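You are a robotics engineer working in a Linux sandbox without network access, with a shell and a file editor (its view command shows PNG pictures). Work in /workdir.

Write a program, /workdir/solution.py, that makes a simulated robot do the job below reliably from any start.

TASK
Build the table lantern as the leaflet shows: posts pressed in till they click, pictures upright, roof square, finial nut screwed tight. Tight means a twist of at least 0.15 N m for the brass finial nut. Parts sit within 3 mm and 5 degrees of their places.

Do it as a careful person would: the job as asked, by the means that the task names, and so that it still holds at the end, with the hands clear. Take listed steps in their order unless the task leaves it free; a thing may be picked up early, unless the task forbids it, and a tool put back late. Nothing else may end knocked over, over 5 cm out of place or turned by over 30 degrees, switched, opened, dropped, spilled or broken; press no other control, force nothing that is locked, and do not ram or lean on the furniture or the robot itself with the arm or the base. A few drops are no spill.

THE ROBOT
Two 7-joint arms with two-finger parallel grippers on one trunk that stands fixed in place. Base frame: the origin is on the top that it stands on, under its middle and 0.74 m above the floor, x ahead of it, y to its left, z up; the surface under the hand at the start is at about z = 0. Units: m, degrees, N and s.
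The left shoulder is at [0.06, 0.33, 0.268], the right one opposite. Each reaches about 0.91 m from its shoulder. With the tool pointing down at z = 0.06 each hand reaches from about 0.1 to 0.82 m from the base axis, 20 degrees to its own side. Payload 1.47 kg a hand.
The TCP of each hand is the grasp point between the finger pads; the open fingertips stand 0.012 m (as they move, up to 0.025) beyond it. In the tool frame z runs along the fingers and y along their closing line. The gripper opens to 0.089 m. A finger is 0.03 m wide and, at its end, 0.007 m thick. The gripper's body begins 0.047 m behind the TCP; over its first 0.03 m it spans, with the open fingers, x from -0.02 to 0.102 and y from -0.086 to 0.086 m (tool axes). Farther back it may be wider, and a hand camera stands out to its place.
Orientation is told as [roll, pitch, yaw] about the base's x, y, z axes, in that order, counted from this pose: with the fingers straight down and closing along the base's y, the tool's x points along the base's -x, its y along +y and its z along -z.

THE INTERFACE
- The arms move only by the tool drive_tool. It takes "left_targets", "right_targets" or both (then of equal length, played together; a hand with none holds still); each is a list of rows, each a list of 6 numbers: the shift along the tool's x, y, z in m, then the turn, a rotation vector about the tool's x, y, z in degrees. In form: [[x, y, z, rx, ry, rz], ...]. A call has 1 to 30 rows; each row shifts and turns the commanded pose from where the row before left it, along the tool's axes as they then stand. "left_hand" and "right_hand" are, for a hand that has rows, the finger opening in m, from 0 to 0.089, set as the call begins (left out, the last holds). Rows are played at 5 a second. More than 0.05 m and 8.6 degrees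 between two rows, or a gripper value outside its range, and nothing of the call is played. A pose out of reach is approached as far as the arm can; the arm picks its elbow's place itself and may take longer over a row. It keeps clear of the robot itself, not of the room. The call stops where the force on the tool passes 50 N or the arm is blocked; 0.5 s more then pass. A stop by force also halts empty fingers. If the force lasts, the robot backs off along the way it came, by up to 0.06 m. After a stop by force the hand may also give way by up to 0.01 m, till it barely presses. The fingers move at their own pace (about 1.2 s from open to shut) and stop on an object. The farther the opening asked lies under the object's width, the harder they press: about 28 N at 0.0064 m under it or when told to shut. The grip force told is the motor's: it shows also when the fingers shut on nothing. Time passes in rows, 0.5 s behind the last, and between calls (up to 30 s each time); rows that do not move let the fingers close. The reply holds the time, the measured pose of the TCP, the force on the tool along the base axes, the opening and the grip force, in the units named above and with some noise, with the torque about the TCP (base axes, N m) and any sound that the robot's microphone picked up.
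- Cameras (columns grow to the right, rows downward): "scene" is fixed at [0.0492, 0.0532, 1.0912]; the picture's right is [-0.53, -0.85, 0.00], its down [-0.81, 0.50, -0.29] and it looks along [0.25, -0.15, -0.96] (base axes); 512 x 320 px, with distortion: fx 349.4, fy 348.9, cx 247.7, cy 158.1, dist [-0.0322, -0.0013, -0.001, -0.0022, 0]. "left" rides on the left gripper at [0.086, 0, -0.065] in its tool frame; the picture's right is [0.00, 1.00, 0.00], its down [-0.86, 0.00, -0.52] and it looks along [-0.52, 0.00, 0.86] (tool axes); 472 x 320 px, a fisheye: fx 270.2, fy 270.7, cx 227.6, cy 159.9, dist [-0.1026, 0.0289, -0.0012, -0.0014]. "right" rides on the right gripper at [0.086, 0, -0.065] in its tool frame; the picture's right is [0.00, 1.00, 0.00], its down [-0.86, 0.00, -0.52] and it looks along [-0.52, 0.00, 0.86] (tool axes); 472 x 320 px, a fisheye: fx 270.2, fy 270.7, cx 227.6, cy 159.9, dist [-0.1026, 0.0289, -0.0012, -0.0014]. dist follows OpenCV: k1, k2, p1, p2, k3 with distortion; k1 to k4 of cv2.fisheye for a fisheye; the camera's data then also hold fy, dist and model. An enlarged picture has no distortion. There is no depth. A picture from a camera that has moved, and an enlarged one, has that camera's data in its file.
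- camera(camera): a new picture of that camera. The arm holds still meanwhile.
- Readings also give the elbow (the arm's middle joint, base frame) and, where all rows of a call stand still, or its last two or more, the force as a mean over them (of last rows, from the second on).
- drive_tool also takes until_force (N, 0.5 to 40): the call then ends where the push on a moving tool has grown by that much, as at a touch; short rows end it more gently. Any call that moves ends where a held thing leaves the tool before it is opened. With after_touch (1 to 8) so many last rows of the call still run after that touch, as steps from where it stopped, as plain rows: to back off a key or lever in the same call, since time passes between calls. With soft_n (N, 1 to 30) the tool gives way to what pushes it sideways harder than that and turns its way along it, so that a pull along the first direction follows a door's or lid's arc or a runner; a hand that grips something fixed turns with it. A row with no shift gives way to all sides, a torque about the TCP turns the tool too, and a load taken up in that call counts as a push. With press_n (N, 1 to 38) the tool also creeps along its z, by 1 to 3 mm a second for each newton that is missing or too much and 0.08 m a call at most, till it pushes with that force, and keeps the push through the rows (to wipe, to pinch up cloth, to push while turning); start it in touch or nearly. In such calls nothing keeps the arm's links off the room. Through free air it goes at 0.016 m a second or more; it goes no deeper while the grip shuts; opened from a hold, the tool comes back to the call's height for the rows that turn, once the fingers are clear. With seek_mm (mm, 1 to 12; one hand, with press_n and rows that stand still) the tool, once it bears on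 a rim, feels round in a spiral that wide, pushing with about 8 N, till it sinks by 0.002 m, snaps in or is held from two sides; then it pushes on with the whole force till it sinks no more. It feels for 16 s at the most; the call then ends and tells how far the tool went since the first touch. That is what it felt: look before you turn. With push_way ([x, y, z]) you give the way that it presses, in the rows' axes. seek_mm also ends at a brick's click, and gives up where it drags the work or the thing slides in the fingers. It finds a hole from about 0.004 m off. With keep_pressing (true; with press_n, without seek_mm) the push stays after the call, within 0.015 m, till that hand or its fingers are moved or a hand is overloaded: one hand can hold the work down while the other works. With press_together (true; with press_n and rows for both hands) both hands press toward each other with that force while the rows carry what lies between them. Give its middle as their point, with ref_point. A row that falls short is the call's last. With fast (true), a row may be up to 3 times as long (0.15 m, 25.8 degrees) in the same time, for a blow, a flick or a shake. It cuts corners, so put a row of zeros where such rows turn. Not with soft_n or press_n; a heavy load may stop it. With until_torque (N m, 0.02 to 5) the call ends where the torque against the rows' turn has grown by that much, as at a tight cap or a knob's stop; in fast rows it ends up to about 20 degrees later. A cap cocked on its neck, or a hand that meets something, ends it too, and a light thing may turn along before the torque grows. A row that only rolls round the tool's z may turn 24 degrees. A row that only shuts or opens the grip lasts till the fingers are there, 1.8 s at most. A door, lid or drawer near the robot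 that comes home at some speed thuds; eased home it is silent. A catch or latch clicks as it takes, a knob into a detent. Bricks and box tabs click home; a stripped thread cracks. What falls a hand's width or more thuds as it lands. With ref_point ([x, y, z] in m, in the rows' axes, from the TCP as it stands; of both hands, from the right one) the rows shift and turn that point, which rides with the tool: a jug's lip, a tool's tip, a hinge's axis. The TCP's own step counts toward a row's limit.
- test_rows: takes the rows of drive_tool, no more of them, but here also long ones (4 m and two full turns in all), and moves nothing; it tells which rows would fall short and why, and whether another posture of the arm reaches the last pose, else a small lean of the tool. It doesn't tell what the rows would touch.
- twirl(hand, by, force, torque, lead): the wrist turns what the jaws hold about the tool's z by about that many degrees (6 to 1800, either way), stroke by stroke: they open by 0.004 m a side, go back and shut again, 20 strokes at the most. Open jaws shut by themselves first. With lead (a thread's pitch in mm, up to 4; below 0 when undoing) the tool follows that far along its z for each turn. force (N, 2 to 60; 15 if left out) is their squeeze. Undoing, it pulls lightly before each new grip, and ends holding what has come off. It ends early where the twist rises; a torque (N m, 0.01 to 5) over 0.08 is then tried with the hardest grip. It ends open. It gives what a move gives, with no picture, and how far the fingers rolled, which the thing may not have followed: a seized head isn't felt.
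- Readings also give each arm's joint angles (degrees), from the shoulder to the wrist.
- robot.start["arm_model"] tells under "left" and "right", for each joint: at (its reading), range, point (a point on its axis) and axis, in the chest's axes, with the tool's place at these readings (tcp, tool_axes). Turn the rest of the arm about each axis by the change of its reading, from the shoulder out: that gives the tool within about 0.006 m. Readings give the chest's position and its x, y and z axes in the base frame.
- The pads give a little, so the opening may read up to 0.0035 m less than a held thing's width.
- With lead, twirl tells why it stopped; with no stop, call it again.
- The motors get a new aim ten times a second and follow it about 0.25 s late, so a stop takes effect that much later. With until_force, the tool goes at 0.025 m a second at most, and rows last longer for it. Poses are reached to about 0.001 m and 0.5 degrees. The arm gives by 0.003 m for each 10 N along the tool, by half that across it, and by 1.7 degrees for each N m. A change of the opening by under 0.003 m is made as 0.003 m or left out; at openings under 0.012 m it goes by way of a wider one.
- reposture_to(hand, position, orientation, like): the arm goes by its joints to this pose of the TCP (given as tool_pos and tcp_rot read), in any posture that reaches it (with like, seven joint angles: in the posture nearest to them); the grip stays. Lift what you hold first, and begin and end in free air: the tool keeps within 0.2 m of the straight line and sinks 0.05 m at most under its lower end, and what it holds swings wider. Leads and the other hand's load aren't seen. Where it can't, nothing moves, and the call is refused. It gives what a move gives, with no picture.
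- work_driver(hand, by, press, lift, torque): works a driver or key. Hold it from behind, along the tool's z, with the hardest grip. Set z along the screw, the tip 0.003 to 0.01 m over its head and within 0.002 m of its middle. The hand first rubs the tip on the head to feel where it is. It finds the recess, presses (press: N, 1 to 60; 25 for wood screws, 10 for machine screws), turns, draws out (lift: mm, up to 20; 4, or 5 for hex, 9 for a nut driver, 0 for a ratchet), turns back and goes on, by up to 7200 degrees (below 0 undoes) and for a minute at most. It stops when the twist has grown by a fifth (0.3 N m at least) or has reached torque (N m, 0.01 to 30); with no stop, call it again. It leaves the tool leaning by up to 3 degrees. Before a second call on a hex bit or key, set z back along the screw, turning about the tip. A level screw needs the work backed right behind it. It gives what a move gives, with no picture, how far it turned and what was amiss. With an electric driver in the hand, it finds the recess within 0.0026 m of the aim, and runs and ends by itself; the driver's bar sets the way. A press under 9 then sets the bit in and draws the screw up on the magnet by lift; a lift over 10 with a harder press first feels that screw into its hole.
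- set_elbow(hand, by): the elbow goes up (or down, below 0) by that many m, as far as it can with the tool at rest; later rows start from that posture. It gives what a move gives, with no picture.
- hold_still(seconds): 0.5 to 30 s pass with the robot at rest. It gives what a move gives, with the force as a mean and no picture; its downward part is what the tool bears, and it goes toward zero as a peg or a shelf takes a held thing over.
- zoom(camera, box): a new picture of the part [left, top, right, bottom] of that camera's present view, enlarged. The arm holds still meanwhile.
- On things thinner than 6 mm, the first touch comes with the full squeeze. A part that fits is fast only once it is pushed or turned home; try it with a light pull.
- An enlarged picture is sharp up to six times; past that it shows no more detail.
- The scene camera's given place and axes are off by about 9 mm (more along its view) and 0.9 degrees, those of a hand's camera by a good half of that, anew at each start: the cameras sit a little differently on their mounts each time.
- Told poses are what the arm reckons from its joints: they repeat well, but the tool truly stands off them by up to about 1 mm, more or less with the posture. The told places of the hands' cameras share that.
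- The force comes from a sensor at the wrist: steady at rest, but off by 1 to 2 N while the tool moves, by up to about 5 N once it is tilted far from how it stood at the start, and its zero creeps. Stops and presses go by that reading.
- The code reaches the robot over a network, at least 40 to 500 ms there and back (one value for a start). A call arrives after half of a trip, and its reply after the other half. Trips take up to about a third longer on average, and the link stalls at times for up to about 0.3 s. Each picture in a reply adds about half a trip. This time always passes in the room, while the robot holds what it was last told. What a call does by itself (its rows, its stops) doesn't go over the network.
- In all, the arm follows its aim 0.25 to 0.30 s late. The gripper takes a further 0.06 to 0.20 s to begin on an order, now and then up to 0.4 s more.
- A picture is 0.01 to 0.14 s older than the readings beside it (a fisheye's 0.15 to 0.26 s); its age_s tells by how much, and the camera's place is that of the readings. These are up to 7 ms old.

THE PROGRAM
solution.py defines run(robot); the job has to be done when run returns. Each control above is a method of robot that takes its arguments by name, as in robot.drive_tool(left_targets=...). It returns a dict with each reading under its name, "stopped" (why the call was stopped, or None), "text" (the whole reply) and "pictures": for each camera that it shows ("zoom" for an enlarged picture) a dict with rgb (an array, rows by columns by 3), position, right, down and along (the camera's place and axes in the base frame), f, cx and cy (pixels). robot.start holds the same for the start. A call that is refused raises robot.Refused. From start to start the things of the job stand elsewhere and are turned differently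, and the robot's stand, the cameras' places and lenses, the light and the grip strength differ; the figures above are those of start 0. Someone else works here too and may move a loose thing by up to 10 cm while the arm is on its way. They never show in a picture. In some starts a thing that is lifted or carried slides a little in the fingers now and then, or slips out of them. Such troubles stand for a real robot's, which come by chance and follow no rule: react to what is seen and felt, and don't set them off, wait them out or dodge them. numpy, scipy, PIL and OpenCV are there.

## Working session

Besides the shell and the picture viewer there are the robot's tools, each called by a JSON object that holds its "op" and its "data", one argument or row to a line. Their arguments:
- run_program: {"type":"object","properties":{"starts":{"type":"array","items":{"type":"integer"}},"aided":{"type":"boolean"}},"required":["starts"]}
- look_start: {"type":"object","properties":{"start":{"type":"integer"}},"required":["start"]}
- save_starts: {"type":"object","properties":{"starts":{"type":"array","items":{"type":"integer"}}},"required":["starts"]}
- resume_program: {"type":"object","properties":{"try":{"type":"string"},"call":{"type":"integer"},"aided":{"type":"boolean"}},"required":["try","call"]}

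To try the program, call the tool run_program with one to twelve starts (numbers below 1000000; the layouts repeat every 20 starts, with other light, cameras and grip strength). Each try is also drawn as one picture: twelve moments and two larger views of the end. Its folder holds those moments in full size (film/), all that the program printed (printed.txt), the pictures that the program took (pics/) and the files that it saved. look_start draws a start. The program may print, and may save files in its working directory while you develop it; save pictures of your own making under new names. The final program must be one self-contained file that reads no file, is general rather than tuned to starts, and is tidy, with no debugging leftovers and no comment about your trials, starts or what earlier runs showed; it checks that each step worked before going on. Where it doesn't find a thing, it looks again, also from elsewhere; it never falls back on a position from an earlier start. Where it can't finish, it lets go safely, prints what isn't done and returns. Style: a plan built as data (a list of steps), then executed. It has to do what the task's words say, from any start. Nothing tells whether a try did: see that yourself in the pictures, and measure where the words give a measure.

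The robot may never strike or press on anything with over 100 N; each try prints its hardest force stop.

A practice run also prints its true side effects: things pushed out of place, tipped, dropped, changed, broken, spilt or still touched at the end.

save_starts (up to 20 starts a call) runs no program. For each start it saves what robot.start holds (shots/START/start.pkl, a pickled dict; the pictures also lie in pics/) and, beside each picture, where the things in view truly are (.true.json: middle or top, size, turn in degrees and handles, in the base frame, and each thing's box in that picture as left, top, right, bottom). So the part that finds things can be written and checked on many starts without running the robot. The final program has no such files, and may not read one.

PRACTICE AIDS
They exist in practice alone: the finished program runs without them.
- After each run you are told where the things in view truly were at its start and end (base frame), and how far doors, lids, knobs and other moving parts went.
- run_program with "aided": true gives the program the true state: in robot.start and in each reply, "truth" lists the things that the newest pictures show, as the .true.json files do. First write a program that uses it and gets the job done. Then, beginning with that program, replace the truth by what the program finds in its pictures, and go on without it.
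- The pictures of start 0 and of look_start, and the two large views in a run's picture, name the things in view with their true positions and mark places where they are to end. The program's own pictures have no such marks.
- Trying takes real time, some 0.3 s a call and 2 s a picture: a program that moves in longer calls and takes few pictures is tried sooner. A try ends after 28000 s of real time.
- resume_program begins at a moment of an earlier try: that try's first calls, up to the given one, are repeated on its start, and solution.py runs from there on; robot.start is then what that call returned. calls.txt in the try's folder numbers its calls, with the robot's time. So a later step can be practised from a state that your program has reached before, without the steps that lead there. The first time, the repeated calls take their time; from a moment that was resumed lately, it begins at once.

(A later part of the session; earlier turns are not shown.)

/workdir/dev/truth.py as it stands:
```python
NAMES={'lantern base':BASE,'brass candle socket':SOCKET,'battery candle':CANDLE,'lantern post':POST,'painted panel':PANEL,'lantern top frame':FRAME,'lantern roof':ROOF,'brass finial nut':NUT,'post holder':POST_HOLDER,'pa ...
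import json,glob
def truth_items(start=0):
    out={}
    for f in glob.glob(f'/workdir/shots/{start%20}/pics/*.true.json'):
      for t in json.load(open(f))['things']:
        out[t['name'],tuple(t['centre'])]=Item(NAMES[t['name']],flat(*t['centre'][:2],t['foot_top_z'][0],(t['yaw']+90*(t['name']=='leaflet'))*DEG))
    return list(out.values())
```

View /workdir/runs/032_start74/film.png

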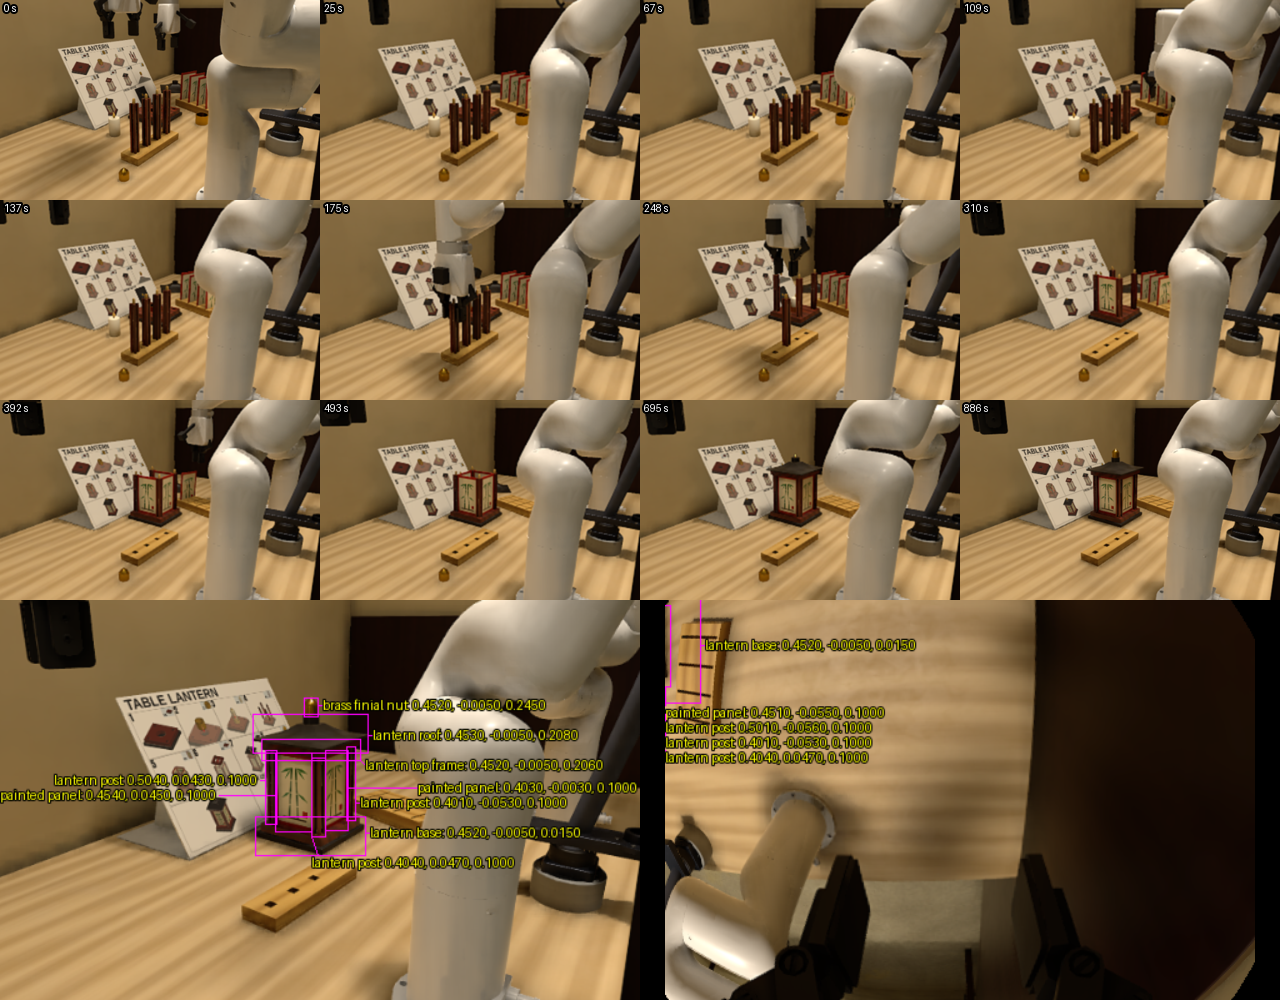

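```bash
cd /workdir; for r in 020 022 023 024 025 026 027 028 029 032; do n=$(ls -d runs/${r}_* 2>/dev/null | wc -l); echo "run $r: $n starts"; grep -H "left the tool" runs/${r}_*/dev.txt 2>/dev/null | cut -d: -f1 | sort | uniq -c | tr '\n' ' '; echo; grep -HE "lost its load|slipped out" runs/${r}_*/dev.txt 2>/dev/null| cut -c1-140; done; cat dev/m13.py; cat dev/m12.py
```

```text
run 020: 8 starts
      1 runs/020_start0/dev.txt 
run 022: 12 starts
      2 runs/022_start22/dev.txt 
run 023: 8 starts
      1 runs/023_start29/dev.txt 
run 024: 8 starts
      3 runs/024_start40/dev.txt       1 runs/024_start49/dev.txt       1 runs/024_start52/dev.txt 
run 025: 1 starts

run 026: 1 starts

run 027: 8 starts
      1 runs/027_start45/dev.txt 
run 028: 8 starts
      1 runs/028_start70/dev.txt       1 runs/028_start77/dev.txt 
runs/028_start70/dev.txt:top frame: the right hand lost its load
runs/028_start77/dev.txt:panel 2: the right hand lost its load
run 029: 8 starts

run 032: 8 starts
      2 runs/032_start74/dev.txt 
runs/032_start74/dev.txt:top frame: the right hand lost its load
runs/032_start74/dev.txt:roof: the right hand lost its load

def see(job, hand, guess):
    views = []
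    mid = carry(guess, (0, 0, .07))
    for tw in (120, 200):
        job.eye(hand, mid, .25, tw)
        views.append(hand.look(carry(guess, PANEL.points), .03))
    frame = flat(*mid)
    f = fit(views, Item(PANEL, guess), {X: .02, Y: .02, YAW: 12 * DEG}, (), frame)
    f = fit(views, Item(PANEL, f.pose), {X: .002, Y: .002, Z: .002, YAW: 1 * DEG, ROLL: 2 * DEG, PITCH: 2 * DEG}, (), frame)
    print([t for t in job.robot.last_truth if 'painted' in t['name'] and t['tilt'] > 5], carry(f.pose, (0, 0, .0695)))
    return f.pose

def run(robot):
    job = load_job(robot, '030_start61', 'flat'); hand = job.hands[0]
    tool = flat(.235, .019, .07, -90 * DEG) @ DOWN
    hand.grip(0); job.travel(hand, tool)
    hand.sink(.05, 4)
    hand.move(raised(hand.aim, -.0015))
    hand.move(shifted(hand.aim, (-.035, 0, -.001)), .005)
    hand.move(raised(hand.aim, .08))
    guess = flat(.235 - .0695, .019, .0018, -90 * DEG) @ pose_of(turn=(-QUARTER, 0, 0))
    pose = see(job, hand, guess)
    save_job(job, 'flat2', pose=pose)
    # width grasp: tool y along the panel's x
    mid = carry(pose, (0, 0, .0695)); yaw = np.arctan2(pose[1, 2], pose[0, 2]) + np.pi
    tool = flat(*mid[:2], .012 + .0005, yaw) @ DOWN
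    job.travel(hand, raised(tool, .05), OPEN)
    view = hand.look(carry(pose, PANEL.points), .01)
    f = fit([view], Item(PANEL, pose), {X: .003, Y: .003, YAW: 2 * DEG}, (), flat(*mid)); pose = f.pose
    mid = carry(pose, (0, 0, .0695)); yaw = np.arctan2(pose[1, 2], pose[0, 2]) + np.pi
    tool = flat(*mid[:2], .012 + .0005, yaw) @ DOWN
    rolled = tool @ pose_of((0, .0445, .012)) @ pose_of(turn=(3.5 * DEG, 0, 0)) @ pose_of((0, -.0445, -.012))
    print('tips', carry(rolled, [(0, .0445, .012), (0, -.0445, .012)]))
    side = tool[:3, 1]
    hand.move(raised(shifted(rolled, side * .004), .012), rest=2)
    hand.sink(.02, 3, .002)
    hand.move(raised(hand.aim, .0008))
    dz = hand.aim[2, 3] - rolled[2, 3]; print('dz', dz)
    hand.move(raised(shifted(rolled, -side * .003), dz), .002, rest=2)
    hand.look(carry(pose, PANEL.points), .01)
    hand.move(raised(shifted(tool, -side * .003), dz + .003), .002, rest=2)
    for force in (4, 10, 20, 30):
        hand.sink(.02, force, .002)
    hand.look(carry(pose, PANEL.points), .01)
    hand.grip(0)
    hand.move(raised(hand.aim, .05), .008)
    hand.look()
    print([t for t in job.robot.last_truth if 'painted' in t['name'] and t['tilt'] > 5])

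import random as _random
DROPS = {'candle': 20, 'top frame': 0, 'roof': 0, 'finial nut': 25}
_travel, _cur, _rnd = Job.travel, [None], []
_co = Job.carry_out
def _co2(self, step): _cur[0] = step; return _co(self, step)
Job.carry_out = _co2
def _travel2(self, hand, goal, opening=None):
    name = _cur[0].name
    if hand.load and name in DROPS:
        if not _rnd: _rnd.append(_random.Random(int(self.base[0, 3] * 1e6)))
        tilt = DROPS.pop(name); self.make_way(hand); path = self.route(hand, goal)
        hand.follow(path[:_rnd[0].randrange(3, max(4, min(len(path) - 2, 18)))]); keep = hand.aim
        if hand.opening > .002:
            if tilt: hand.move(hand.aim @ pose_of(turn=(0, tilt * DEG * _rnd[0].choice([-1, 1]), 0)))
            print('DROP', name, show(hand.held().pose)); hand.grip(_cur[0].kind.gap); hand.rest(1.0); hand.grip(0); hand.move(keep)
        raise Trouble('dropped on purpose')
    return _travel(self, hand, goal, opening)
Job.travel = _travel2
```

```bash
cd /workdir; for f in $(grep -l "left the tool" runs/0[2-3]*/dev.txt); do awk -v f=$f '/^STEP/{s=$0} /left the tool/{print f, s, substr($0,1,110)}' $f; done; ls -d runs/0[23]* | sed 's/_start.*//' | uniq -c; cat dev/slides.py; python3 dev/slides.py '032_*'
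```

```text
runs/020_start0/dev.txt STEP finial nut   #257 525s drive r23  p=[245.1,159.5,300.6] r=[-0.1,0.4,-80.6] F=[-0.7,0.2,-0.4] T=[-0.04,-0.1,-0.01] o=0.0 g
runs/022_start22/dev.txt STEP roof   #273 677s drive r23  p=[564.0,-433.4,293.5] r=[0.2,0.0,-126.1] F=[-0.5,0.0,1.1] T=[0.03,-0.05,-0.02] o=0.0 g
runs/022_start22/dev.txt STEP roof   #311 768s drive r28  p=[544.3,-334.4,328.2] r=[0.0,0.2,151.6] F=[-0.1,0.0,0.2] T=[0.01,0.0,-0.01] o=0.0 g=22
runs/023_start29/dev.txt STEP socket   #59 130s drive l4  p=[394.3,245.2,70.1] r=[-0.2,0.2,75.0] F=[0.3,0.0,0.1] T=[0.0,0.05,0.0] o=30.7 g=0.9 J=[-
runs/024_start40/dev.txt STEP top frame   #245 444s drive r26  p=[192.9,-490.5,188.4] r=[-0.1,0.3,98.6] F=[-0.2,0.4,-0.1] T=[-0.06,-0.04,-0.01] o=0.0 
runs/024_start40/dev.txt STEP top frame   #294 566s drive r26  p=[269.4,-448.1,262.9] r=[-0.1,0.0,-141.7] F=[-0.4,0.7,0.2] T=[-0.1,-0.06,0.0] o=0.0 g=
runs/024_start40/dev.txt STEP roof   #361 709s drive r30  p=[456.9,-537.0,177.4] r=[0.1,-0.1,71.1] F=[0.1,0.4,-0.5] T=[-0.07,0.02,-0.01] o=0.0 g=
runs/024_start49/dev.txt STEP roof   #273 591s drive r29  p=[562.2,-549.8,92.4] r=[0.2,0.2,161.8] F=[-0.7,0.1,0.4] T=[0.0,-0.09,0.01] o=0.0 g=22.
runs/024_start52/dev.txt STEP panel 1   #168 290s drive r29  p=[253.5,-411.3,300.1] r=[2.0,0.1,104.6] F=[0.0,-0.3,0.0] T=[0.05,-0.01,-0.01] o=0.0 g=
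runs/027_start45/dev.txt STEP top frame   #328 753s drive r15  p=[193.0,-461.6,278.2] r=[0.0,-14.4,-172.1] F=[-0.3,0.2,-0.2] T=[-0.04,-0.06,0.02] o=0.
runs/028_start70/dev.txt STEP top frame   #243 414s drive r27  p=[314.5,-399.8,261.7] r=[0.5,0.3,121.4] F=[0.0,-0.2,-0.4] T=[0.04,0.01,0.0] o=0.0 g=16
runs/028_start77/dev.txt STEP panel 2   #196 344s drive r21  p=[323.6,-390.4,283.8] r=[-1.9,0.0,90.1] F=[-0.4,0.5,-0.1] T=[-0.05,-0.04,0.0] o=0.0 g=
runs/032_start74/dev.txt STEP top frame   #258 436s drive r25  p=[210.7,-385.7,230.0] r=[-0.1,-14.9,161.2] F=[-0.3,0.2,-0.4] T=[-0.03,-0.01,0.0] o=0.0
runs/032_start74/dev.txt STEP roof   #329 572s drive r25  p=[584.0,-394.6,96.3] r=[0.2,-0.2,124.5] F=[-0.5,0.0,-0.1] T=[0.0,-0.06,0.0] o=0.0 g=22
      8 runs/020
      6 runs/021
     12 runs/022
      8 runs/023
      8 runs/024
      1 runs/025
      1 runs/026
      8 runs/027
      8 runs/028
      8 runs/029
      1 runs/030
      1 runs/031
      8 runs/032
"""true slide of each part between grasp and in-hand look"""
exec(open('/workdir/dev/off.py').read())
import re; exec(open('/workdir/dev/truth.py').read())
TN={v:k for k,v in NAMES.items()}
for pat in sys.argv[1:]:
  for d in sorted(glob.glob(f'/workdir/runs/{pat}'),key=lambda f:(f.split('/')[-1][:3],int(f.split('start')[1]))):
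    run=d.split('/')[-1]; L=log(run); t=open(d+'/dev.txt').read(); out=[]
    for blk in t.split('STEP ')[1:]:
        name=blk.split('\n')[0]; step=next(s for s in PLAN if s.name==name); lines=blk.split('\n')
        k=next((i for i,l in enumerate(lines) if 'in hand moved' in l),None)
        if 'left the tool' in blk: out.append(name[:3]+':OUT')
        if k is None: continue
        n=int(lines[k-1].split()[1]); h=L[n][1]['camera']; view,hand=view_of(L,n,h,np.zeros(6))
        c=[x for x in L[n][2].get('truth',[]) if x['name']==TN[step.kind.shape] and np.hypot(*(x['centre'][:2]-hand.pose[:2,3]))<.03]
        if not c: out.append(name[:3]+':?'); continue
        c=max(c,key=lambda x:x['centre'][2])
        dz=(hand.pose[2,3]-step.kind.grip-(c['centre'][2]-c['size'][2]/2))*1e3
        out.append(f"{name[:3]}:{dz:.0f}"+(f"/t{c['tilt']}" if c['tilt']>1 else ''))
    print(run,' '.join(out))
032_start50 soc:0 can:2/t15 pos:-0 pos:0 pos:-0 pos:1 pan:0 pan:0 pan:0 pan:-0 top:-1 roo:-1 fin:1
032_start51 soc:-0 can:-1 pos:0 pos:-0 pos:0 pos:-1 pan:0 pan:-1 pan:0 pan:5 top:3/t15 roo:1 fin:4/t15
032_start74 soc:-0 can:-1 pos:1 pos:2 pos:0 pos:13 pan:12 pan:-1 pan:-0 pan:4 top:OUT top:3/t15 roo:OUT roo:-1 fin:3
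032_start80 soc:0 can:1 pos:-0 pos:1 pos:3 pos:0 pan:1 pan:22 pan:1 pan:-1 top:-1 roo:-1 fin:1/t15
032_start84 soc:0 can:3/t16 pos:-0 pos:1 pos:-0 pos:2 pan:0 pan:0 pan:-1 pan:-0 top:0 roo:0 fin:1
032_start88 soc:1 can:0 pos:-1 pos:-0 pos:0 pos:-0 pan:0 pan:-1 pan:-0 pan:1 top:2/t15 roo:0 fin:0
032_start92 soc:1 can:-1 pos:-0 pos:0 pos:1 pos:1 pan:-0 pan:0 pan:0 pan:1 top:0 roo:-0 fin:0
032_start93 soc:3/t15 can:1 pos:0 pos:1 pos:-0 pos:0 pan:-1 pan:-0 pan:-0 pan:-0 top:0 roo:1 fin:3/t15
```

{"op": "run_program", "data": {
  "starts": [216,217,218,219,200,202,205,209],
  "aided": true
}}

```text
start 216: the program ran to its end; ended at 789 s after 340 calls; force stops 0; side effects: none; picture: runs/033_start216/film.png
truly, at the start (base frame, m): lantern base middle [0.333, -0.142, 0.015], turned 87.0 degrees; painted panel middle [0.335, -0.291, 0.076], turned -91.0 degrees; painted panel middle [0.379, -0.293, 0.076], turned -91.0 degrees; painted panel middle [0.427, -0.294, 0.076], turned -91.0 degrees; painted panel middle [0.475, -0.295, 0.076], turned -91.0 degrees; brass candle socket middle [0.473, -0.048, 0.017], turned 127.0 degrees; battery candle middle [0.522, 0.209, 0.04], turned 125.0 degrees; lantern top frame middle [0.268, -0.511, 0.036], turned 154.0 degrees; lantern roof middle [0.535, -0.475, 0.022], turned -104.0 degrees; lantern post middle [0.334, 0.236, 0.092], turned -65.0 degrees; lantern post middle [0.355, 0.191, 0.092], turned -65.0 degrees; lantern post middle [0.375, 0.145, 0.092], turned -65.0 degrees; lantern post middle [0.396, 0.1, 0.092], turned -65.0 degrees; brass finial nut middle [0.487, 0.028, 0.015], turned -24.0 degrees; panel holder middle [0.405, -0.293, 0.015], turned -91.0 degrees; post holder middle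 [0.365, 0.168, 0.011], turned -65.0 degrees
truly, at the end (base frame, m): lantern base middle [0.332, -0.142, 0.015], turned 87.0 degrees; painted panel middle [0.335, -0.092, 0.1], turned -2.0 degrees; painted panel middle [0.383, -0.145, 0.1], turned -93.0 degrees; painted panel middle [0.283, -0.14, 0.1], turned -93.0 degrees; painted panel middle [0.331, -0.192, 0.1], turned 178.0 degrees; lantern top frame middle [0.332, -0.142, 0.206], turned -92.0 degrees; lantern roof middle [0.333, -0.143, 0.208], turned -2.0 degrees; lantern post middle [0.385, -0.095, 0.1], turned -3.0 degrees; lantern post middle [0.38, -0.194, 0.1], turned -92.0 degrees; lantern post middle [0.28, -0.19, 0.1], turned -93.0 degrees; lantern post middle [0.285, -0.09, 0.1], turned -93.0 degrees; brass finial nut middle [0.332, -0.142, 0.245], turned -48.0 degrees
top frame: the fingers did not close on the frame
The lantern is built.
cpu 63

start 217: the program ran to its end; ended at 758 s after 312 calls; force stops 0; side effects: none; picture: runs/033_start217/film.png
truly, at the start (base frame, m): lantern base middle [0.242, -0.244, 0.015], turned 180.0 degrees; painted panel middle [0.28, -0.39, 0.076], turned -90.0 degrees; painted panel middle [0.324, -0.39, 0.076], turned -90.0 degrees; painted panel middle [0.372, -0.39, 0.076], turned -90.0 degrees; painted panel middle [0.42, -0.39, 0.076], turned -90.0 degrees; brass candle socket middle [0.292, -0.079, 0.017], turned 23.0 degrees; battery candle middle [0.262, 0.013, 0.04], turned -139.0 degrees; lantern top frame middle [0.123, -0.484, 0.036], turned -62.0 degrees; lantern roof middle [0.432, -0.632, 0.022], turned 143.0 degrees; lantern post middle [0.454, 0.077, 0.092], turned -84.0 degrees; lantern post middle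 [0.46, 0.027, 0.092], turned -84.0 degrees; lantern post middle [0.465, -0.023, 0.092], turned -84.0 degrees; lantern post middle [0.471, -0.072, 0.092], turned -84.0 degrees; brass finial nut middle [0.406, -0.174, 0.015], turned 116.0 degrees; panel holder middle [0.35, -0.39, 0.015], turned -90.0 degrees; post holder middle [0.462, 0.002, 0.011], turned -84.0 degrees
truly, at the end (base frame, m): lantern base middle [0.241, -0.244, 0.015], turned 180.0 degrees; painted panel middle [0.292, -0.245, 0.1], turned -90.0 degrees; painted panel middle [0.242, -0.194, 0.1], turned 0.0 degrees; painted panel middle [0.192, -0.244, 0.1], turned 90.0 degrees; painted panel middle [0.242, -0.294, 0.1], turned 180.0 degrees; brass candle socket middle [0.243, -0.244, 0.031], turned -52.0 degrees; battery candle middle [0.242, -0.244, 0.059], turned -169.0 degrees; lantern top frame middle [0.241, -0.244, 0.206], turned -180.0 degrees; lantern roof middle [0.242, -0.244, 0.208], turned -90.0 degrees; lantern post middle [0.191, -0.294, 0.1], turned 90.0 degrees; lantern post middle [0.192, -0.194, 0.1], turned -90.0 degrees; lantern post middle [0.292, -0.195, 0.1], turned -90.0 degrees; lantern post middle [0.291, -0.295, 0.1], turned -90.0 degrees; brass finial nut middle [0.241, -0.244, 0.245], turned 70.0 degrees; red tape gun middle [0.284, 0.784, 0.029], turned 10.0 degrees; panel holder middle [0.35, -0.39, 0.015], turned -90.0 degrees
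The lantern is built.
cpu 48

start 218: the program ran to its end; ended at 757 s after 302 calls; force stops 0; side effects: none; picture: runs/033_start218/film.png
truly, at the start (base frame, m): lantern base middle [0.321, -0.126, 0.015], turned 98.0 degrees; painted panel middle [0.28, -0.29, 0.076], turned -90.0 degrees; painted panel middle [0.324, -0.29, 0.076], turned -90.0 degrees; painted panel middle [0.372, -0.29, 0.076], turned -90.0 degrees; painted panel middle [0.42, -0.29, 0.076], turned -90.0 degrees; brass candle socket middle [0.516, 0.229, 0.017], turned 120.0 degrees; battery candle middle [0.221, 0.004, 0.04], turned 142.0 degrees; lantern top frame middle [0.248, -0.471, 0.036], turned 65.0 degrees; lantern roof middle [0.526, -0.555, 0.022], turned -82.0 degrees; lantern post middle [0.374, 0.226, 0.092], turned -77.0 degrees; lantern post middle [0.385, 0.177, 0.092], turned -77.0 degrees; lantern post middle [0.396, 0.128, 0.092], turned -77.0 degrees; lantern post middle [0.407, 0.08, 0.092], turned -77.0 degrees; brass finial nut middle [0.28, 0.105, 0.015], turned -81.0 degrees; post holder middle [0.39, 0.153, 0.011], turned -77.0 degrees; panel holder middle [0.35, -0.29, 0.015], turned -90.0 degrees
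truly, at the end (base frame, m): lantern base middle [0.321, -0.126, 0.015], turned 98.0 degrees; painted panel middle [0.272, -0.132, 0.1], turned -82.0 degrees; painted panel middle [0.314, -0.076, 0.1], turned 8.0 degrees; painted panel middle [0.329, -0.175, 0.1], turned -172.0 degrees; painted panel middle [0.37, -0.118, 0.1], turned -82.0 degrees; brass candle socket middle [0.321, -0.125, 0.031], turned 83.0 degrees; battery candle middle [0.322, -0.124, 0.059], turned 31.0 degrees; lantern top frame middle [0.321, -0.126, 0.206], turned -171.0 degrees; lantern roof middle [0.321, -0.125, 0.208], turned 10.0 degrees; lantern post middle [0.265, -0.083, 0.1], turned -172.0 degrees; lantern post middle [0.364, -0.069, 0.1], turned -171.0 degrees; lantern post middle [0.378, -0.168, 0.1], turned -81.0 degrees; lantern post middle [0.279, -0.182, 0.1], turned -81.0 degrees; brass finial nut middle [0.321, -0.126, 0.245], turned -132.0 degrees
The lantern is built.
cpu 45

start 219: the program ran to its end; ended at 634 s after 300 calls; force stops 0; side effects: none; picture: runs/033_start219/film.png
truly, at the start (base frame, m): lantern base middle [0.361, -0.115, 0.015], turned -21.0 degrees; painted panel middle [0.2, -0.326, 0.076], turned -89.0 degrees; painted panel middle [0.244, -0.325, 0.076], turned -89.0 degrees; painted panel middle [0.292, -0.325, 0.076], turned -89.0 degrees; painted panel middle [0.34, -0.324, 0.076], turned -89.0 degrees; brass candle socket middle [0.152, -0.045, 0.017], turned 165.0 degrees; battery candle middle [0.298, 0.156, 0.04], turned -105.0 degrees; lantern top frame middle [0.214, -0.532, 0.036], turned 96.0 degrees; lantern roof middle [0.519, -0.39, 0.022], turned 95.0 degrees; lantern post middle [0.425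, 0.226, 0.092], turned -92.0 degrees; lantern post middle [0.423, 0.176, 0.092], turned -92.0 degrees; lantern post middle [0.421, 0.126, 0.092], turned -92.0 degrees; lantern post middle [0.419, 0.076, 0.092], turned -92.0 degrees; brass finial nut middle [0.328, 0.09, 0.015], turned 175.0 degrees; post holder middle [0.422, 0.151, 0.011], turned -92.0 degrees; panel holder middle [0.27, -0.325, 0.015], turned -89.0 degrees
truly, at the end (base frame, m): lantern base middle [0.361, -0.115, 0.015], turned -21.0 degrees; painted panel middle [0.379, -0.069, 0.1], turned -21.0 degrees; painted panel middle [0.408, -0.133, 0.1], turned -111.0 degrees; painted panel middle [0.315, -0.097, 0.1], turned -111.0 degrees; painted panel middle [0.344, -0.162, 0.1], turned -21.0 degrees; brass candle socket middle [0.361, -0.115, 0.031], turned 54.0 degrees; battery candle middle [0.362, -0.114, 0.059], turned -126.0 degrees; lantern top frame middle [0.361, -0.115, 0.206], turned 159.0 degrees; lantern roof middle [0.361, -0.115, 0.208], turned 159.0 degrees; lantern post middle [0.426, -0.086, 0.1], turned -20.0 degrees; lantern post middle [0.39, -0.18, 0.1], turned -111.0 degrees; lantern post middle [0.297, -0.144, 0.1], turned -21.0 degrees; lantern post middle [0.332, -0.051, 0.1], turned -111.0 degrees; brass finial nut middle [0.361, -0.115, 0.245], turned 141.0 degrees; panel holder middle [0.27, -0.325, 0.015], turned -89.0 degrees
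The lantern is built.
cpu 46

start 200: the program ran to its end; ended at 829 s after 377 calls; force stops 0; side effects: none; picture: runs/033_start200/film.png
truly, at the start (base frame, m): lantern base middle [0.31, -0.115, 0.015], turned -53.0 degrees; painted panel middle [0.257, -0.303, 0.076], turned -92.0 degrees; painted panel middle [0.301, -0.304, 0.076], turned -92.0 degrees; painted panel middle [0.349, -0.306, 0.076], turned -92.0 degrees; painted panel middle [0.397, -0.307, 0.076], turned -92.0 degrees; brass candle socket middle [0.498, -0.036, 0.017], turned 4.0 degrees; battery candle middle [0.488, 0.114, 0.04], turned -23.0 degrees; lantern top frame middle [0.193, -0.49, 0.036], turned -171.0 degrees; lantern roof middle [0.457, -0.538, 0.022], turned -109.0 degrees; lantern post middle [0.37, 0.244, 0.092], turned -79.0 degrees; lantern post middle [0.379, 0.195, 0.092], turned -79.0 degrees; lantern post middle [0.389, 0.146, 0.092], turned -79.0 degrees; lantern post middle [0.399, 0.097, 0.092], turned -79.0 degrees; brass finial nut middle [0.212, 0.21, 0.015], turned -138.0 degrees; post holder middle [0.384, 0.171, 0.011], turned -79.0 degrees; panel holder middle [0.327, -0.305, 0.015], turned -92.0 degrees
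truly, at the end (base frame, m): lantern base middle [0.31, -0.115, 0.015], turned -52.0 degrees; painted panel middle [0.27, -0.145, 0.1], turned -52.0 degrees; painted panel middle [0.28, -0.075, 0.1], turned -142.0 degrees; painted panel middle [0.34, -0.154, 0.1], turned -142.0 degrees; painted panel middle [0.35, -0.084, 0.1], turned -52.0 degrees; brass candle socket middle [0.311, -0.116, 0.031], turned -21.0 degrees; battery candle middle [0.311, -0.116, 0.059], turned -135.0 degrees; lantern top frame middle [0.31, -0.115, 0.206], turned -52.0 degrees; lantern roof middle [0.309, -0.114, 0.208], turned -52.0 degrees; lantern post middle [0.38, -0.124, 0.1], turned -52.0 degrees; lantern post middle [0.24, -0.106, 0.1], turned -142.0 degrees; lantern post middle [0.319, -0.044, 0.1], turned -142.0 degrees; lantern post middle [0.301, -0.185, 0.1], turned -142.0 degrees; brass finial nut middle [0.31, -0.115, 0.245], turned 174.0 degrees
socket: the fingers did not close on the socket
candle: the candle is not where it was
The lantern is built.
cpu 88

start 202: the program ran to its end; ended at 699 s after 307 calls; force stops 0; side effects: none; picture: runs/033_start202/film.png
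truly, at the start (base frame, m): lantern base middle [0.343, -0.06, 0.015], turned -86.0 degrees; painted panel middle [0.227, -0.251, 0.076], turned -96.0 degrees; painted panel middle [0.271, -0.256, 0.076], turned -96.0 degrees; painted panel middle [0.319, -0.261, 0.076], turned -96.0 degrees; painted panel middle [0.367, -0.266, 0.076], turned -96.0 degrees; brass candle socket middle [0.127, 0.18, 0.017], turned -43.0 degrees; battery candle middle [0.442, -0.193, 0.04], turned -90.0 degrees; lantern top frame middle [0.249, -0.447, 0.036], turned 160.0 degrees; lantern roof middle [0.565, -0.435, 0.022], turned -126.0 degrees; lantern post middle [0.423, 0.258, 0.092], turned -61.0 degrees; lantern post middle [0.447, 0.214, 0.092], turned -61.0 degrees; lantern post middle [0.472, 0.171, 0.092], turned -61.0 degrees; lantern post middle [0.497, 0.127, 0.092], turned -61.0 degrees; brass finial nut middle [0.428, 0.378, 0.015], turned -27.0 degrees; panel holder middle [0.297, -0.258, 0.015], turned -96.0 degrees; post holder middle [0.46, 0.192, 0.011], turned -61.0 degrees
truly, at the end (base frame, m): lantern base middle [0.343, -0.06, 0.015], turned -86.0 degrees; painted panel middle [0.341, -0.01, 0.1], turned -176.0 degrees; painted panel middle [0.294, -0.062, 0.1], turned -86.0 degrees; painted panel middle [0.346, -0.11, 0.1], turned -176.0 degrees; painted panel middle [0.394, -0.056, 0.1], turned -86.0 degrees; brass candle socket middle [0.344, -0.06, 0.031], turned -23.0 degrees; battery candle middle [0.344, -0.06, 0.059], turned -71.0 degrees; lantern top frame middle [0.343, -0.06, 0.206], turned -85.0 degrees; lantern roof middle [0.344, -0.06, 0.208], turned -86.0 degrees; lantern post middle [0.29, -0.013, 0.1], turned 95.0 degrees; lantern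 post middle [0.39, -0.007, 0.1], turned 4.0 degrees; lantern post middle [0.396, -0.106, 0.1], turned -86.0 degrees; lantern post middle [0.297, -0.113, 0.1], turned -86.0 degrees; brass finial nut middle [0.343, -0.06, 0.245], turned -107.0 degrees
The lantern is built.
cpu 46

start 205: the program ran to its end; ended at 747 s after 303 calls; force stops 0; side effects: none; picture: runs/033_start205/film.png
truly, at the start (base frame, m): lantern base middle [0.257, -0.114, 0.015], turned -179.0 degrees; painted panel middle [0.359, -0.289, 0.076], turned -83.0 degrees; painted panel middle [0.403, -0.284, 0.076], turned -83.0 degrees; painted panel middle [0.45, -0.278, 0.076], turned -83.0 degrees; painted panel middle [0.498, -0.271, 0.076], turned -83.0 degrees; brass candle socket middle [0.459, -0.013, 0.017], turned 112.0 degrees; battery candle middle [0.351, 0.303, 0.04], turned 64.0 degrees; lantern top frame middle [0.178, -0.466, 0.036], turned 4.0 degrees; lantern roof middle [0.437, -0.54, 0.022], turned 134.0 degrees; lantern post middle [0.281, 0.155, 0.092], turned -56.0 degrees; lantern post middle [0.309, 0.114, 0.092], turned -56.0 degrees; lantern post middle [0.337, 0.072, 0.092], turned -56.0 degrees; lantern post middle [0.365, 0.031, 0.092], turned -56.0 degrees; brass finial nut middle [0.452, 0.214, 0.015], turned -115.0 degrees; post holder middle [0.323, 0.093, 0.011], turned -56.0 degrees; panel holder middle [0.429, -0.28, 0.015], turned -83.0 degrees
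truly, at the end (base frame, m): lantern base middle [0.257, -0.114, 0.015], turned -179.0 degrees; painted panel middle [0.257, -0.064, 0.1], turned 1.0 degrees; painted panel middle [0.208, -0.115, 0.1], turned 91.0 degrees; painted panel middle [0.258, -0.164, 0.1], turned 1.0 degrees; painted panel middle [0.307, -0.113, 0.1], turned -89.0 degrees; brass candle socket middle [0.258, -0.114, 0.031], turned 113.0 degrees; battery candle middle [0.258, -0.114, 0.059], turned 65.0 degrees; lantern top frame middle [0.257, -0.114, 0.206], turned 91.0 degrees; lantern roof middle [0.258, -0.115, 0.208], turned -179.0 degrees; lantern post middle [0.308, -0.164, 0.1], turned -179.0 degrees; lantern post middle [0.208, -0.165, 0.1], turned 1.0 degrees; lantern post middle [0.307, -0.064, 0.1], turned -89.0 degrees; lantern post middle [0.207, -0.065, 0.1], turned -89.0 degrees; brass finial nut middle [0.257, -0.114, 0.245], turned 178.0 degrees
The lantern is built.
cpu 45

start 209: the program ran to its end; ended at 861 s after 336 calls; force stops 0; side effects: none; picture: runs/033_start209/film.png
truly, at the start (base frame, m): lantern base middle [0.256, -0.13, 0.015], turned -101.0 degrees; painted panel middle [0.288, -0.31, 0.076], turned -92.0 degrees; painted panel middle [0.332, -0.311, 0.076], turned -92.0 degrees; painted panel middle [0.38, -0.312, 0.076], turned -92.0 degrees; painted panel middle [0.428, -0.313, 0.076], turned -92.0 degrees; brass candle socket middle [0.395, 0.247, 0.017], turned 85.0 degrees; battery candle middle [0.412, -0.123, 0.04], turned 119.0 degrees; lantern top frame middle [0.229, -0.49, 0.036], turned 94.0 degrees; lantern roof middle [0.56, -0.549, 0.022], turned 162.0 degrees; lantern post middle [0.428, 0.159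, 0.092], turned -86.0 degrees; lantern post middle [0.432, 0.109, 0.092], turned -86.0 degrees; lantern post middle [0.435, 0.059, 0.092], turned -86.0 degrees; lantern post middle [0.438, 0.009, 0.092], turned -86.0 degrees; brass finial nut middle [0.244, 0.052, 0.015], turned 124.0 degrees; panel holder middle [0.358, -0.311, 0.015], turned -92.0 degrees; post holder middle [0.433, 0.084, 0.011], turned -86.0 degrees
truly, at the end (base frame, m): lantern base middle [0.255, -0.128, 0.015], turned -101.0 degrees; painted panel middle [0.245, -0.177, 0.1], turned -11.0 degrees; painted panel middle [0.305, -0.137, 0.1], turned -101.0 degrees; painted panel middle [0.265, -0.078, 0.1], turned -11.0 degrees; painted panel middle [0.207, -0.118, 0.1], turned -101.0 degrees; brass candle socket middle [0.256, -0.127, 0.031], turned 42.0 degrees; battery candle middle [0.256, -0.126, 0.059], turned 137.0 degrees; lantern top frame middle [0.255, -0.128, 0.206], turned 170.0 degrees; lantern roof middle [0.255, -0.128, 0.208], turned 170.0 degrees; lantern post middle [0.216, -0.069, 0.1], turned 169.0 degrees; lantern post middle [0.314, -0.089, 0.1], turned -101.0 degrees; lantern post middle [0.295, -0.187, 0.1], turned -101.0 degrees; lantern post middle [0.197, -0.167, 0.1], turned -101.0 degrees; brass finial nut middle [0.255, -0.128, 0.245], turned 93.0 degrees
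socket: the fingers did not close on the socket
The lantern is built.
cpu 67
```

```bash
cd /workdir; awk '/STEP socket/,/STEP post 1/' runs/033_start200/dev.txt | grep -vE "drive [lr][0-9]+ (right|left)_hand=0.089|fit [0-9]+ BASE " | cut -c1-170 | head -90; python3 dev/slides.py '033_*'
```

```text
STEP socket
  #14 25s drive r11  p=[271.8,-582.9,379.7] r=[0.0,0.0,110.0] F=[0.0,-0.1,0.0] T=[0.01,0.0,-0.01] o=88.7 g=0.0 J=[-84,-31,24,118,12,91,7] 
  #15 26s set_e r0 by=0.3 p=[272.3,-582.5,379.5] r=[0.1,0.0,110.1] F=[-0.1,-0.3,0.1] T=[0.03,-0.02,0.0] o=88.7 g=0.1 J=[-75,-30,18,118,9,90,10] right hand out of reach,ap
    find BASE 1 1.36 [314.6 -115.9 0.0 | [0. 0.] yaw 37.4] moved 335
CAL left [-0.1   1.83 17.  ] [-0.48  0.53 -0.08] [309.5 -115.1 0.0 | [0. 0.] yaw 37.4]
  #37 64s drive l26  p=[273.3,583.1,380.9] r=[0.0,0.0,109.9] F=[-0.2,0.2,0.2] T=[-0.03,-0.03,-0.01] o=88.7 g=0.1 J=[-75,-29,18,118,9,90,-130] 
CAL right [-4.21 -1.29 -3.43] [-0.39  0.17 -0.13] [310.8 -114.0 0.0 | [0. 0.] yaw 37.7]
    find LEAFLET 1 1.68 [655.9 -94.0 0.0 | [0. 0.] yaw 0.2] moved 663
    find PANEL 5 1.41 [325.6 -304.2 0.0 | [0. 0.] yaw 88.9] moved 446
    find POST 5 1.39 [385.0 171.4 0.0 | [0. 0.] yaw -78.9] moved 421
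    find FRAME 1 1.78 [193.4 -490.0 0.0 | [0. 0.] yaw 9.0] moved 527
    find ROOF 1 1.64 [458.0 -536.4 0.0 | [0. 0.] yaw 70.9] moved 705
    find CANDLE 1 1.78 [487.0 113.8 0.0 | [0. 0.] yaw 0.0] moved 500
    find SOCKET 1 1.79 [497.9 -36.2 0.0 | [0. 0.] yaw 0.0] moved 499
    find NUT 1 1.80 [210.4 210.6 0.0 | [0. 0.] yaw 0.0] moved 298
  #50 101s drive r2 right_hand=0.07 p=[252.5,-106.5,338.6] r=[0.2,0.0,-9.2] F=[-0.2,-0.3,-0.1] T=[0.05,-0.03,0.0] o=70.1 g=0.0 J=[24,-38,18,130,11,87,-134] 
    chose right [497.9 -36.2 40.5 | [0. 0.] yaw -105.0] pen 0 polar [  0.53 138.86] room 12.1 cost 28.6
  #52 106s drive r20 right_hand=0.07 p=[497.7,-36.1,108.7] r=[0.2,-0.1,-105.1] F=[-0.2,-0.4,0.1] T=[0.05,-0.03,0.0] o=70.1 g=0.0 J=[9,21,27,113,-13,49,-32] 
    fit 53 SOCKET [499.5 -36.0 0.0 | [0. 0.] yaw 0.0] d=[1.6 0.2 0. ] [0. 0. 0.] score 0.86 n 115
  #54 107s drive r2  p=[499.2,-36.3,69.4] r=[0.1,-0.2,-105.1] F=[-0.2,-0.1,0.0] T=[0.02,-0.01,0.0] o=70.1 g=0.0 J=[8,26,27,114,-17,44,-29] 
  #55 109s drive r2 until_force=6 p=[499.5,-36.2,40.5] r=[0.2,-0.2,-105.1] F=[0.1,0.2,0.1] T=[-0.02,0.02,0.01] o=70.1 g=0.0 J=[10,29,25,114,-19,41,-28] 
  #56 111s drive r2 right_hand=0.0 p=[499.6,-36.7,40.3] r=[-0.3,0.0,-105.2] F=[-0.4,-0.2,0.3] T=[0.03,-0.05,0.0] o=0.0 g=21.3 J=[9,29,26,114,-19,41,-28] 
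  #57 113s drive r2 right_hand=0.07 p=[499.6,-36.7,40.2] r=[-0.3,0.0,-105.2] F=[-0.3,-0.3,0.2] T=[0.05,-0.05,0.01] o=69.8 g=0.1 J=[9,29,26,114,-19,41,-28] 
socket: the fingers did not close on the socket
=== state r57 at call 57
  #58 120s drive r29  p=[272.7,-582.8,379.4] r=[0.0,0.0,171.2] F=[0.0,-0.1,0.1] T=[0.03,0.0,0.0] o=69.8 g=0.0 J=[-37,-28,-9,118,-4,90,-36] 
  #71 139s drive r6  p=[271.2,-582.5,379.1] r=[-0.2,-0.1,163.5] F=[-0.3,-0.2,-0.1] T=[0.04,-0.04,0.01] o=88.3 g=0.1 J=[-65,-28,11,118,5,90,-39] 
    find BASE 1 1.82 [309.7 -114.8 0.0 | [0. 0.] yaw -142.5] moved 1
    find LEAFLET 1 1.67 [655.9 -100.0 0.0 | [0. 0.] yaw 0.3] moved 6
    find PANEL 5 1.66 [325.3 -304.4 0.0 | [0. 0.] yaw 88.6] moved 0
    find POST 5 1.32 [384.6 171.2 0.0 | [0. 0.] yaw 101.0] moved 0
    find FRAME 1 1.78 [192.9 -490.2 0.0 | [0. 0.] yaw 8.9] moved 1
    find ROOF 1 1.67 [457.5 -536.9 0.0 | [0. 0.] yaw 70.9] moved 1
    find CANDLE 1 1.81 [486.7 113.7 0.0 | [0. 0.] yaw 0.0] moved 0
    find SOCKET 1 1.66 [507.6 45.9 0.0 | [0. 0.] yaw 0.0] moved 83
    find NUT 1 1.88 [210.5 210.6 0.0 | [0. 0.] yaw 0.0] moved 0
  #84 177s set_e l0 by=0.3 p=[340.2,236.1,409.6] r=[0.1,19.8,155.7] F=[-0.2,-0.1,0.0] T=[0.01,-0.02,0.0] o=88.7 g=0.0 J=[-9,-52,13,132,18,81,-24] left hand out of reach,a
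  #85 179s drive l2 left_hand=0.07 p=[340.1,236.0,409.5] r=[0.1,19.8,155.7] F=[-0.1,-0.1,0.1] T=[0.01,-0.01,0.0] o=70.1 g=0.0 J=[-9,-52,13,132,18,81,-24] 
    chose left [507.6 45.9 40.5 | [0. 0.] yaw 90.0] pen 0 polar [  0.53 122.4 ] room 9.0 cost 34.4
  #87 183s drive l17 left_hand=0.07 p=[507.7,45.5,109.6] r=[-0.1,0.0,89.8] F=[-0.1,0.2,0.1] T=[-0.03,0.0,-0.01] o=70.1 g=0.0 J=[8,22,26,112,-12,49,-49] 
    fit 88 SOCKET [508.2 45.1 0.0 | [0. 0.] yaw 0.0] d=[ 0.6 -0.8  0. ] [0. 0. 0.] score 0.81 n 113
  #89 185s drive l3  p=[508.0,44.8,69.2] r=[0.0,0.0,89.8] F=[0.1,0.2,0.1] T=[-0.04,0.01,0.0] o=70.1 g=0.1 J=[9,26,25,113,-15,44,-47] 
  #90 186s drive l2 until_force=6 p=[508.6,44.7,40.5] r=[0.0,0.0,89.8] F=[-0.2,0.2,0.0] T=[-0.02,-0.02,0.0] o=70.1 g=0.0 J=[10,29,23,114,-17,40,-46] 
  #91 189s drive l2 left_hand=0.0 p=[508.5,44.8,40.6] r=[0.0,0.0,89.8] F=[-0.2,0.3,0.2] T=[-0.04,-0.01,0.0] o=45.9 g=25.5 J=[10,29,23,114,-17,40,-46] 
  #92 190s drive l4  p=[508.3,44.9,70.9] r=[0.0,0.0,89.8] F=[-0.2,0.0,-0.7] T=[0.01,-0.03,-0.01] o=45.9 g=25.9 J=[9,26,25,113,-15,44,-47] 
  #94 195s drive l21  p=[309.4,-115.0,105.2] r=[-0.1,-0.1,67.7] F=[-0.2,0.2,-0.6] T=[-0.03,-0.03,-0.01] o=45.9 g=25.6 J=[26,20,37,117,-17,48,-40] 
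    fit 95 SOCK [310.4 -115.1 63.6 | [-0.1 -0.1] yaw 67.7] d=[-0.1 -0.9  7. ] [-0. -0. -0.] score 0.82 n 103
    in hand moved [ 0.1 -0.5  1. ] [ 0. -0.  0.]
  #97 197s drive l3  p=[309.7,-116.0,77.5] r=[-0.1,-0.1,68.2] F=[0.1,0.2,-0.6] T=[-0.05,0.01,-0.01] o=45.9 g=25.9 J=[26,24,37,118,-21,45,-36] 
  #98 199s drive l11 until_force=4 p=[309.9,-116.1,54.7] r=[-0.1,-0.2,68.2] F=[0.2,0.0,0.3] T=[-0.03,-0.01,0.0] o=45.9 g=25.2 J=[27,27,35,118,-23,42,-35] stopped in row 8
    touch [0.8 0.2 -0.9 | [ 0.2 -0.1] yaw 0.2]
  #99 200s drive l11 until_force=9 p=[310.0,-116.3,54.7] r=[0.0,-0.2,68.2] F=[-0.2,0.7,0.7] T=[-0.02,0.01,-0.01] o=45.9 g=24.9 J=[27,27,35,118,-23,42,-35] stopped in row 
    touch [0.9 0.1 -0.9 | [0.2 0. ] yaw 0.2]
  #100 202s drive l2 left_hand=0.07 p=[310.0,-116.3,54.6] r=[0.0,-0.2,68.2] F=[-0.1,0.2,-0.1] T=[-0.03,0.0,-0.01] o=70.1 g=0.0 J=[27,27,35,118,-23,42,-35] 
  #101 204s drive l5  p=[309.4,-115.8,128.2] r=[0.0,-0.1,68.1] F=[-0.2,0.2,-0.1] T=[-0.04,-0.03,-0.01] o=70.1 g=0.1 J=[23,19,40,116,-15,51,-40] 
    fit 102 SOCKET [310.4 -116.3 14.0 | [0. 0.] yaw -22.0] d=[ 0.8 -0.2 -0. ] [0. 0. 0.] score 0.93 n 90
=== state s1 at call 102
STEP candle
  #103 206s set_e l0 by=0.3 p=[309.6,-115.7,128.1] r=[0.0,-0.1,68.1] F=[-0.3,0.1,-0.1] T=[0.0,-0.03,-0.01] o=70.1 g=0.0 J=[44,15,17,116,-6,50,-47] left hand out of reach,
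  #104 207s drive l2 left_hand=0.06 p=[309.6,-115.7,128.1] r=[0.0,-0.1,68.1] F=[-0.1,0.3,-0.1] T=[-0.03,-0.02,-0.01] o=60.1 g=0.1 J=[44,15,17,116,-6,50,-47] 
    chose left [486.7 113.7 60.0 | [0. 0.] yaw 165.0] pen 0 polar [  0.48 191.88] room 12.4 cost 27.4
  #106 212s drive l22 left_hand=0.06 p=[486.3,113.3,154.1] r=[0.2,0.0,164.7] F=[-0.1,0.1,0.0] T=[-0.02,-0.03,0.0] o=60.1 g=0.0 J=[26,7,1,122,0,52,12] 
    fit 107 CANDLE [488.8 114.4 0.0 | [0. 0.] yaw 0.0] d=[2.1 0.7 0. ] [0. 0. 0.] score 0.41 n 95
candle: the candle is not where it was
=== state r107 at call 107
  #108 217s drive l21  p=[272.2,582.8,379.4] r=[0.0,0.1,-118.2] F=[0.1,0.4,-0.1] T=[-0.05,0.01,-0.01] o=60.1 g=0.0 J=[-9,-33,-28,118,-15,92,28] 
  #109 218s set_e l0 by=0.3 p=[272.7,582.7,379.0] r=[-0.2,0.0,-118.2] F=[-0.2,0.1,-0.1] T=[-0.02,-0.02,-0.02] o=60.1 g=0.1 J=[-19,-30,-22,118,-11,91,24] left hand out of 
  #110 220s set_e l0 by=0.3 p=[272.7,582.7,379.1] r=[-0.1,0.1,-118.2] F=[0.2,0.1,0.0] T=[-0.01,0.04,-0.01] o=60.1 g=0.1 J=[-34,-28,-11,118,-5,90,18] left hand out of reac
  #123 239s drive r5  p=[271.5,-582.4,379.9] r=[-0.1,0.0,163.3] F=[-0.1,-0.3,0.3] T=[0.04,-0.01,0.0] o=88.3 g=0.1 J=[-75,-30,18,118,9,90,-43] 
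    find BASE+SOCK 1 1.67 [310.3 -114.5 0.0 | [0. 0.] yaw -142.6] moved 1
    find LEAFLET 1 1.73 [655.9 -106.0 0.0 | [0. 0.] yaw -0.0] moved 6
    find PANEL 5 1.45 [326.2 -304.5 0.0 | [0. 0.] yaw 88.4] moved 1
    find POST 5 1.27 [384.7 170.9 0.0 | [0. 0.] yaw -79.0] moved 0
    find FRAME 1 1.79 [193.2 -490.1 0.0 | [0. 0.] yaw 9.1] moved 0
    find ROOF 1 1.69 [457.8 -536.9 0.0 | [0. 0.] yaw 70.8] moved 0
    find CANDLE 1 1.78 [486.7 113.8 0.0 | [0. 0.] yaw 0.0] moved 0
    find NUT 1 1.84 [210.1 210.6 0.0 | [0. 0.] yaw 0.0] moved 0
  #137 280s set_e l0 by=0.3 p=[334.6,177.5,409.7] r=[0.3,19.9,145.0] F=[-0.1,0.2,0.2] T=[-0.01,0.0,0.0] o=88.7 g=0.2 J=[3,-48,13,130,17,78,-22] left hand out of reach,app
  #138 282s drive l2 left_hand=0.06 p=[334.5,177.4,409.7] r=[-0.3,19.9,144.8] F=[-0.1,0.2,0.1] T=[-0.01,-0.01,-0.01] o=60.1 g=0.1 J=[3,-48,13,131,17,78,-22] 
    chose left [486.7 113.8 60.0 | [0. 0.] yaw -150.0] pen 0 polar [  0.48 236.87] room 11.9 cost 31.1
  #140 286s drive l15 left_hand=0.06 p=[486.6,113.9,155.3] r=[-0.1,0.1,-150.1] F=[-0.2,0.3,-0.1] T=[-0.04,-0.02,0.01] o=60.1 g=0.1 J=[-19,10,47,122,-9,52,64] 
    fit 141 CANDLE [487.6 115.3 0.0 | [0. 0.] yaw 0.0] d=[0.9 1.5 0. ] [0. 0. 0.] score 0.53 n 95
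  #142 288s drive l3  p=[487.6,115.2,115.3] r=[-0.2,0.0,-150.1] F=[0.1,0.3,0.0] T=[-0.06,0.03,0.0] o=60.1 g=0.1 J=[-19,15,47,124,-15,47,68] 
  #143 290s drive l3 until_force=6 p=[487.1,115.4,59.2] r=[-0.2,0.1,-150.1] F=[-0.1,0.4,0.1] T=[-0.05,-0.01,0.0] o=60.1 g=0.2 J=[-14,22,42,125,-24,40,73] 
  #144 292s drive l2 left_hand=0.0 p=[487.5,115.6,59.6] r=[-0.2,0.1,-150.1] F=[0.0,0.3,0.3] T=[-0.03,0.02,-0.01] o=36.3 g=25.0 J=[-14,22,42,125,-23,40,73] 
  #145 294s drive l4  p=[488.0,115.6,89.6] r=[-0.1,0.1,-150.1] F=[-0.2,0.3,-0.3] T=[-0.04,-0.03,-0.01] o=36.3 g=25.3 J=[-16,18,44,125,-19,44,70] 
  #147 300s drive l30  p=[310.9,-115.3,143.0] r=[-0.1,0.2,97.6] F=[-0.1,0.0,-0.3] T=[0.01,-0.02,0.01] o=36.3 g=24.9 J=[5,25,62,114,-27,56,-3] 
    fit 148 CAND [311.8 -114.5 80.3 | [-0.1  0.2] yaw 97.6] d=[ 0.8 -0.9  4.9] [ 0. -0. -0.] score 0.85 n 81
    in hand moved [-0.8 -0.5  3.1] [-0. -0.  0.]
    fit 149 BASE+SOCK [310.8 -115.7 -0.0 | [0. 0.] yaw -142.8] d=[ 0.3  1.3 -0. ] [ 0.   0.  -0.2] score 0.78 n 175
033_start200 soc:-0 can:0 pos:-1 pos:-1 pos:-0 pos:1 pan:0 pan:-0 pan:-0 pan:-0 top:-0 roo:0 fin:2/t15
033_start202 soc:2/t15 can:-0 pos:-0 pos:0 pos:0 pos:0 pan:0 pan:-0 pan:-1 pan:-0 top:-1 roo:1 fin:-1
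033_start205 soc:-1 can:1 pos:0 pos:-0 pos:-0 pos:-0 pan:-0 pan:-1 pan:0 pan:-1 top:2/t15 roo:-1 fin:0
033_start209 soc:1 can:1 pos:-1 pos:-0 pos:2 pos:0 pan:-1 pan:-0 pan:0 pan:1 top:31 roo:5 fin:1
033_start216 soc:0 can:-1 pos:-0 pos:1 pos:0 pos:0 pan:-1 pan:0 pan:-1 pan:0 top:-0 roo:-0 fin:1
033_start217 soc:0 can:1 pos:-1 pos:0 pos:1 pos:1 pan:0 pan:-0 pan:0 pan:0 top:2/t15 roo:0 fin:-0
033_start218 soc:0 can:1 pos:-0 pos:-1 pos:-0 pos:0 pan:-1 pan:0 pan:1 pan:0 top:-1 roo:-0 fin:1
033_start219 soc:-0 can:0 pos:0 pos:0 pos:1/t15 pos:-1 pan:-0 pan:0 pan:0 pan:-0 top:1 roo:0 fin:1
```

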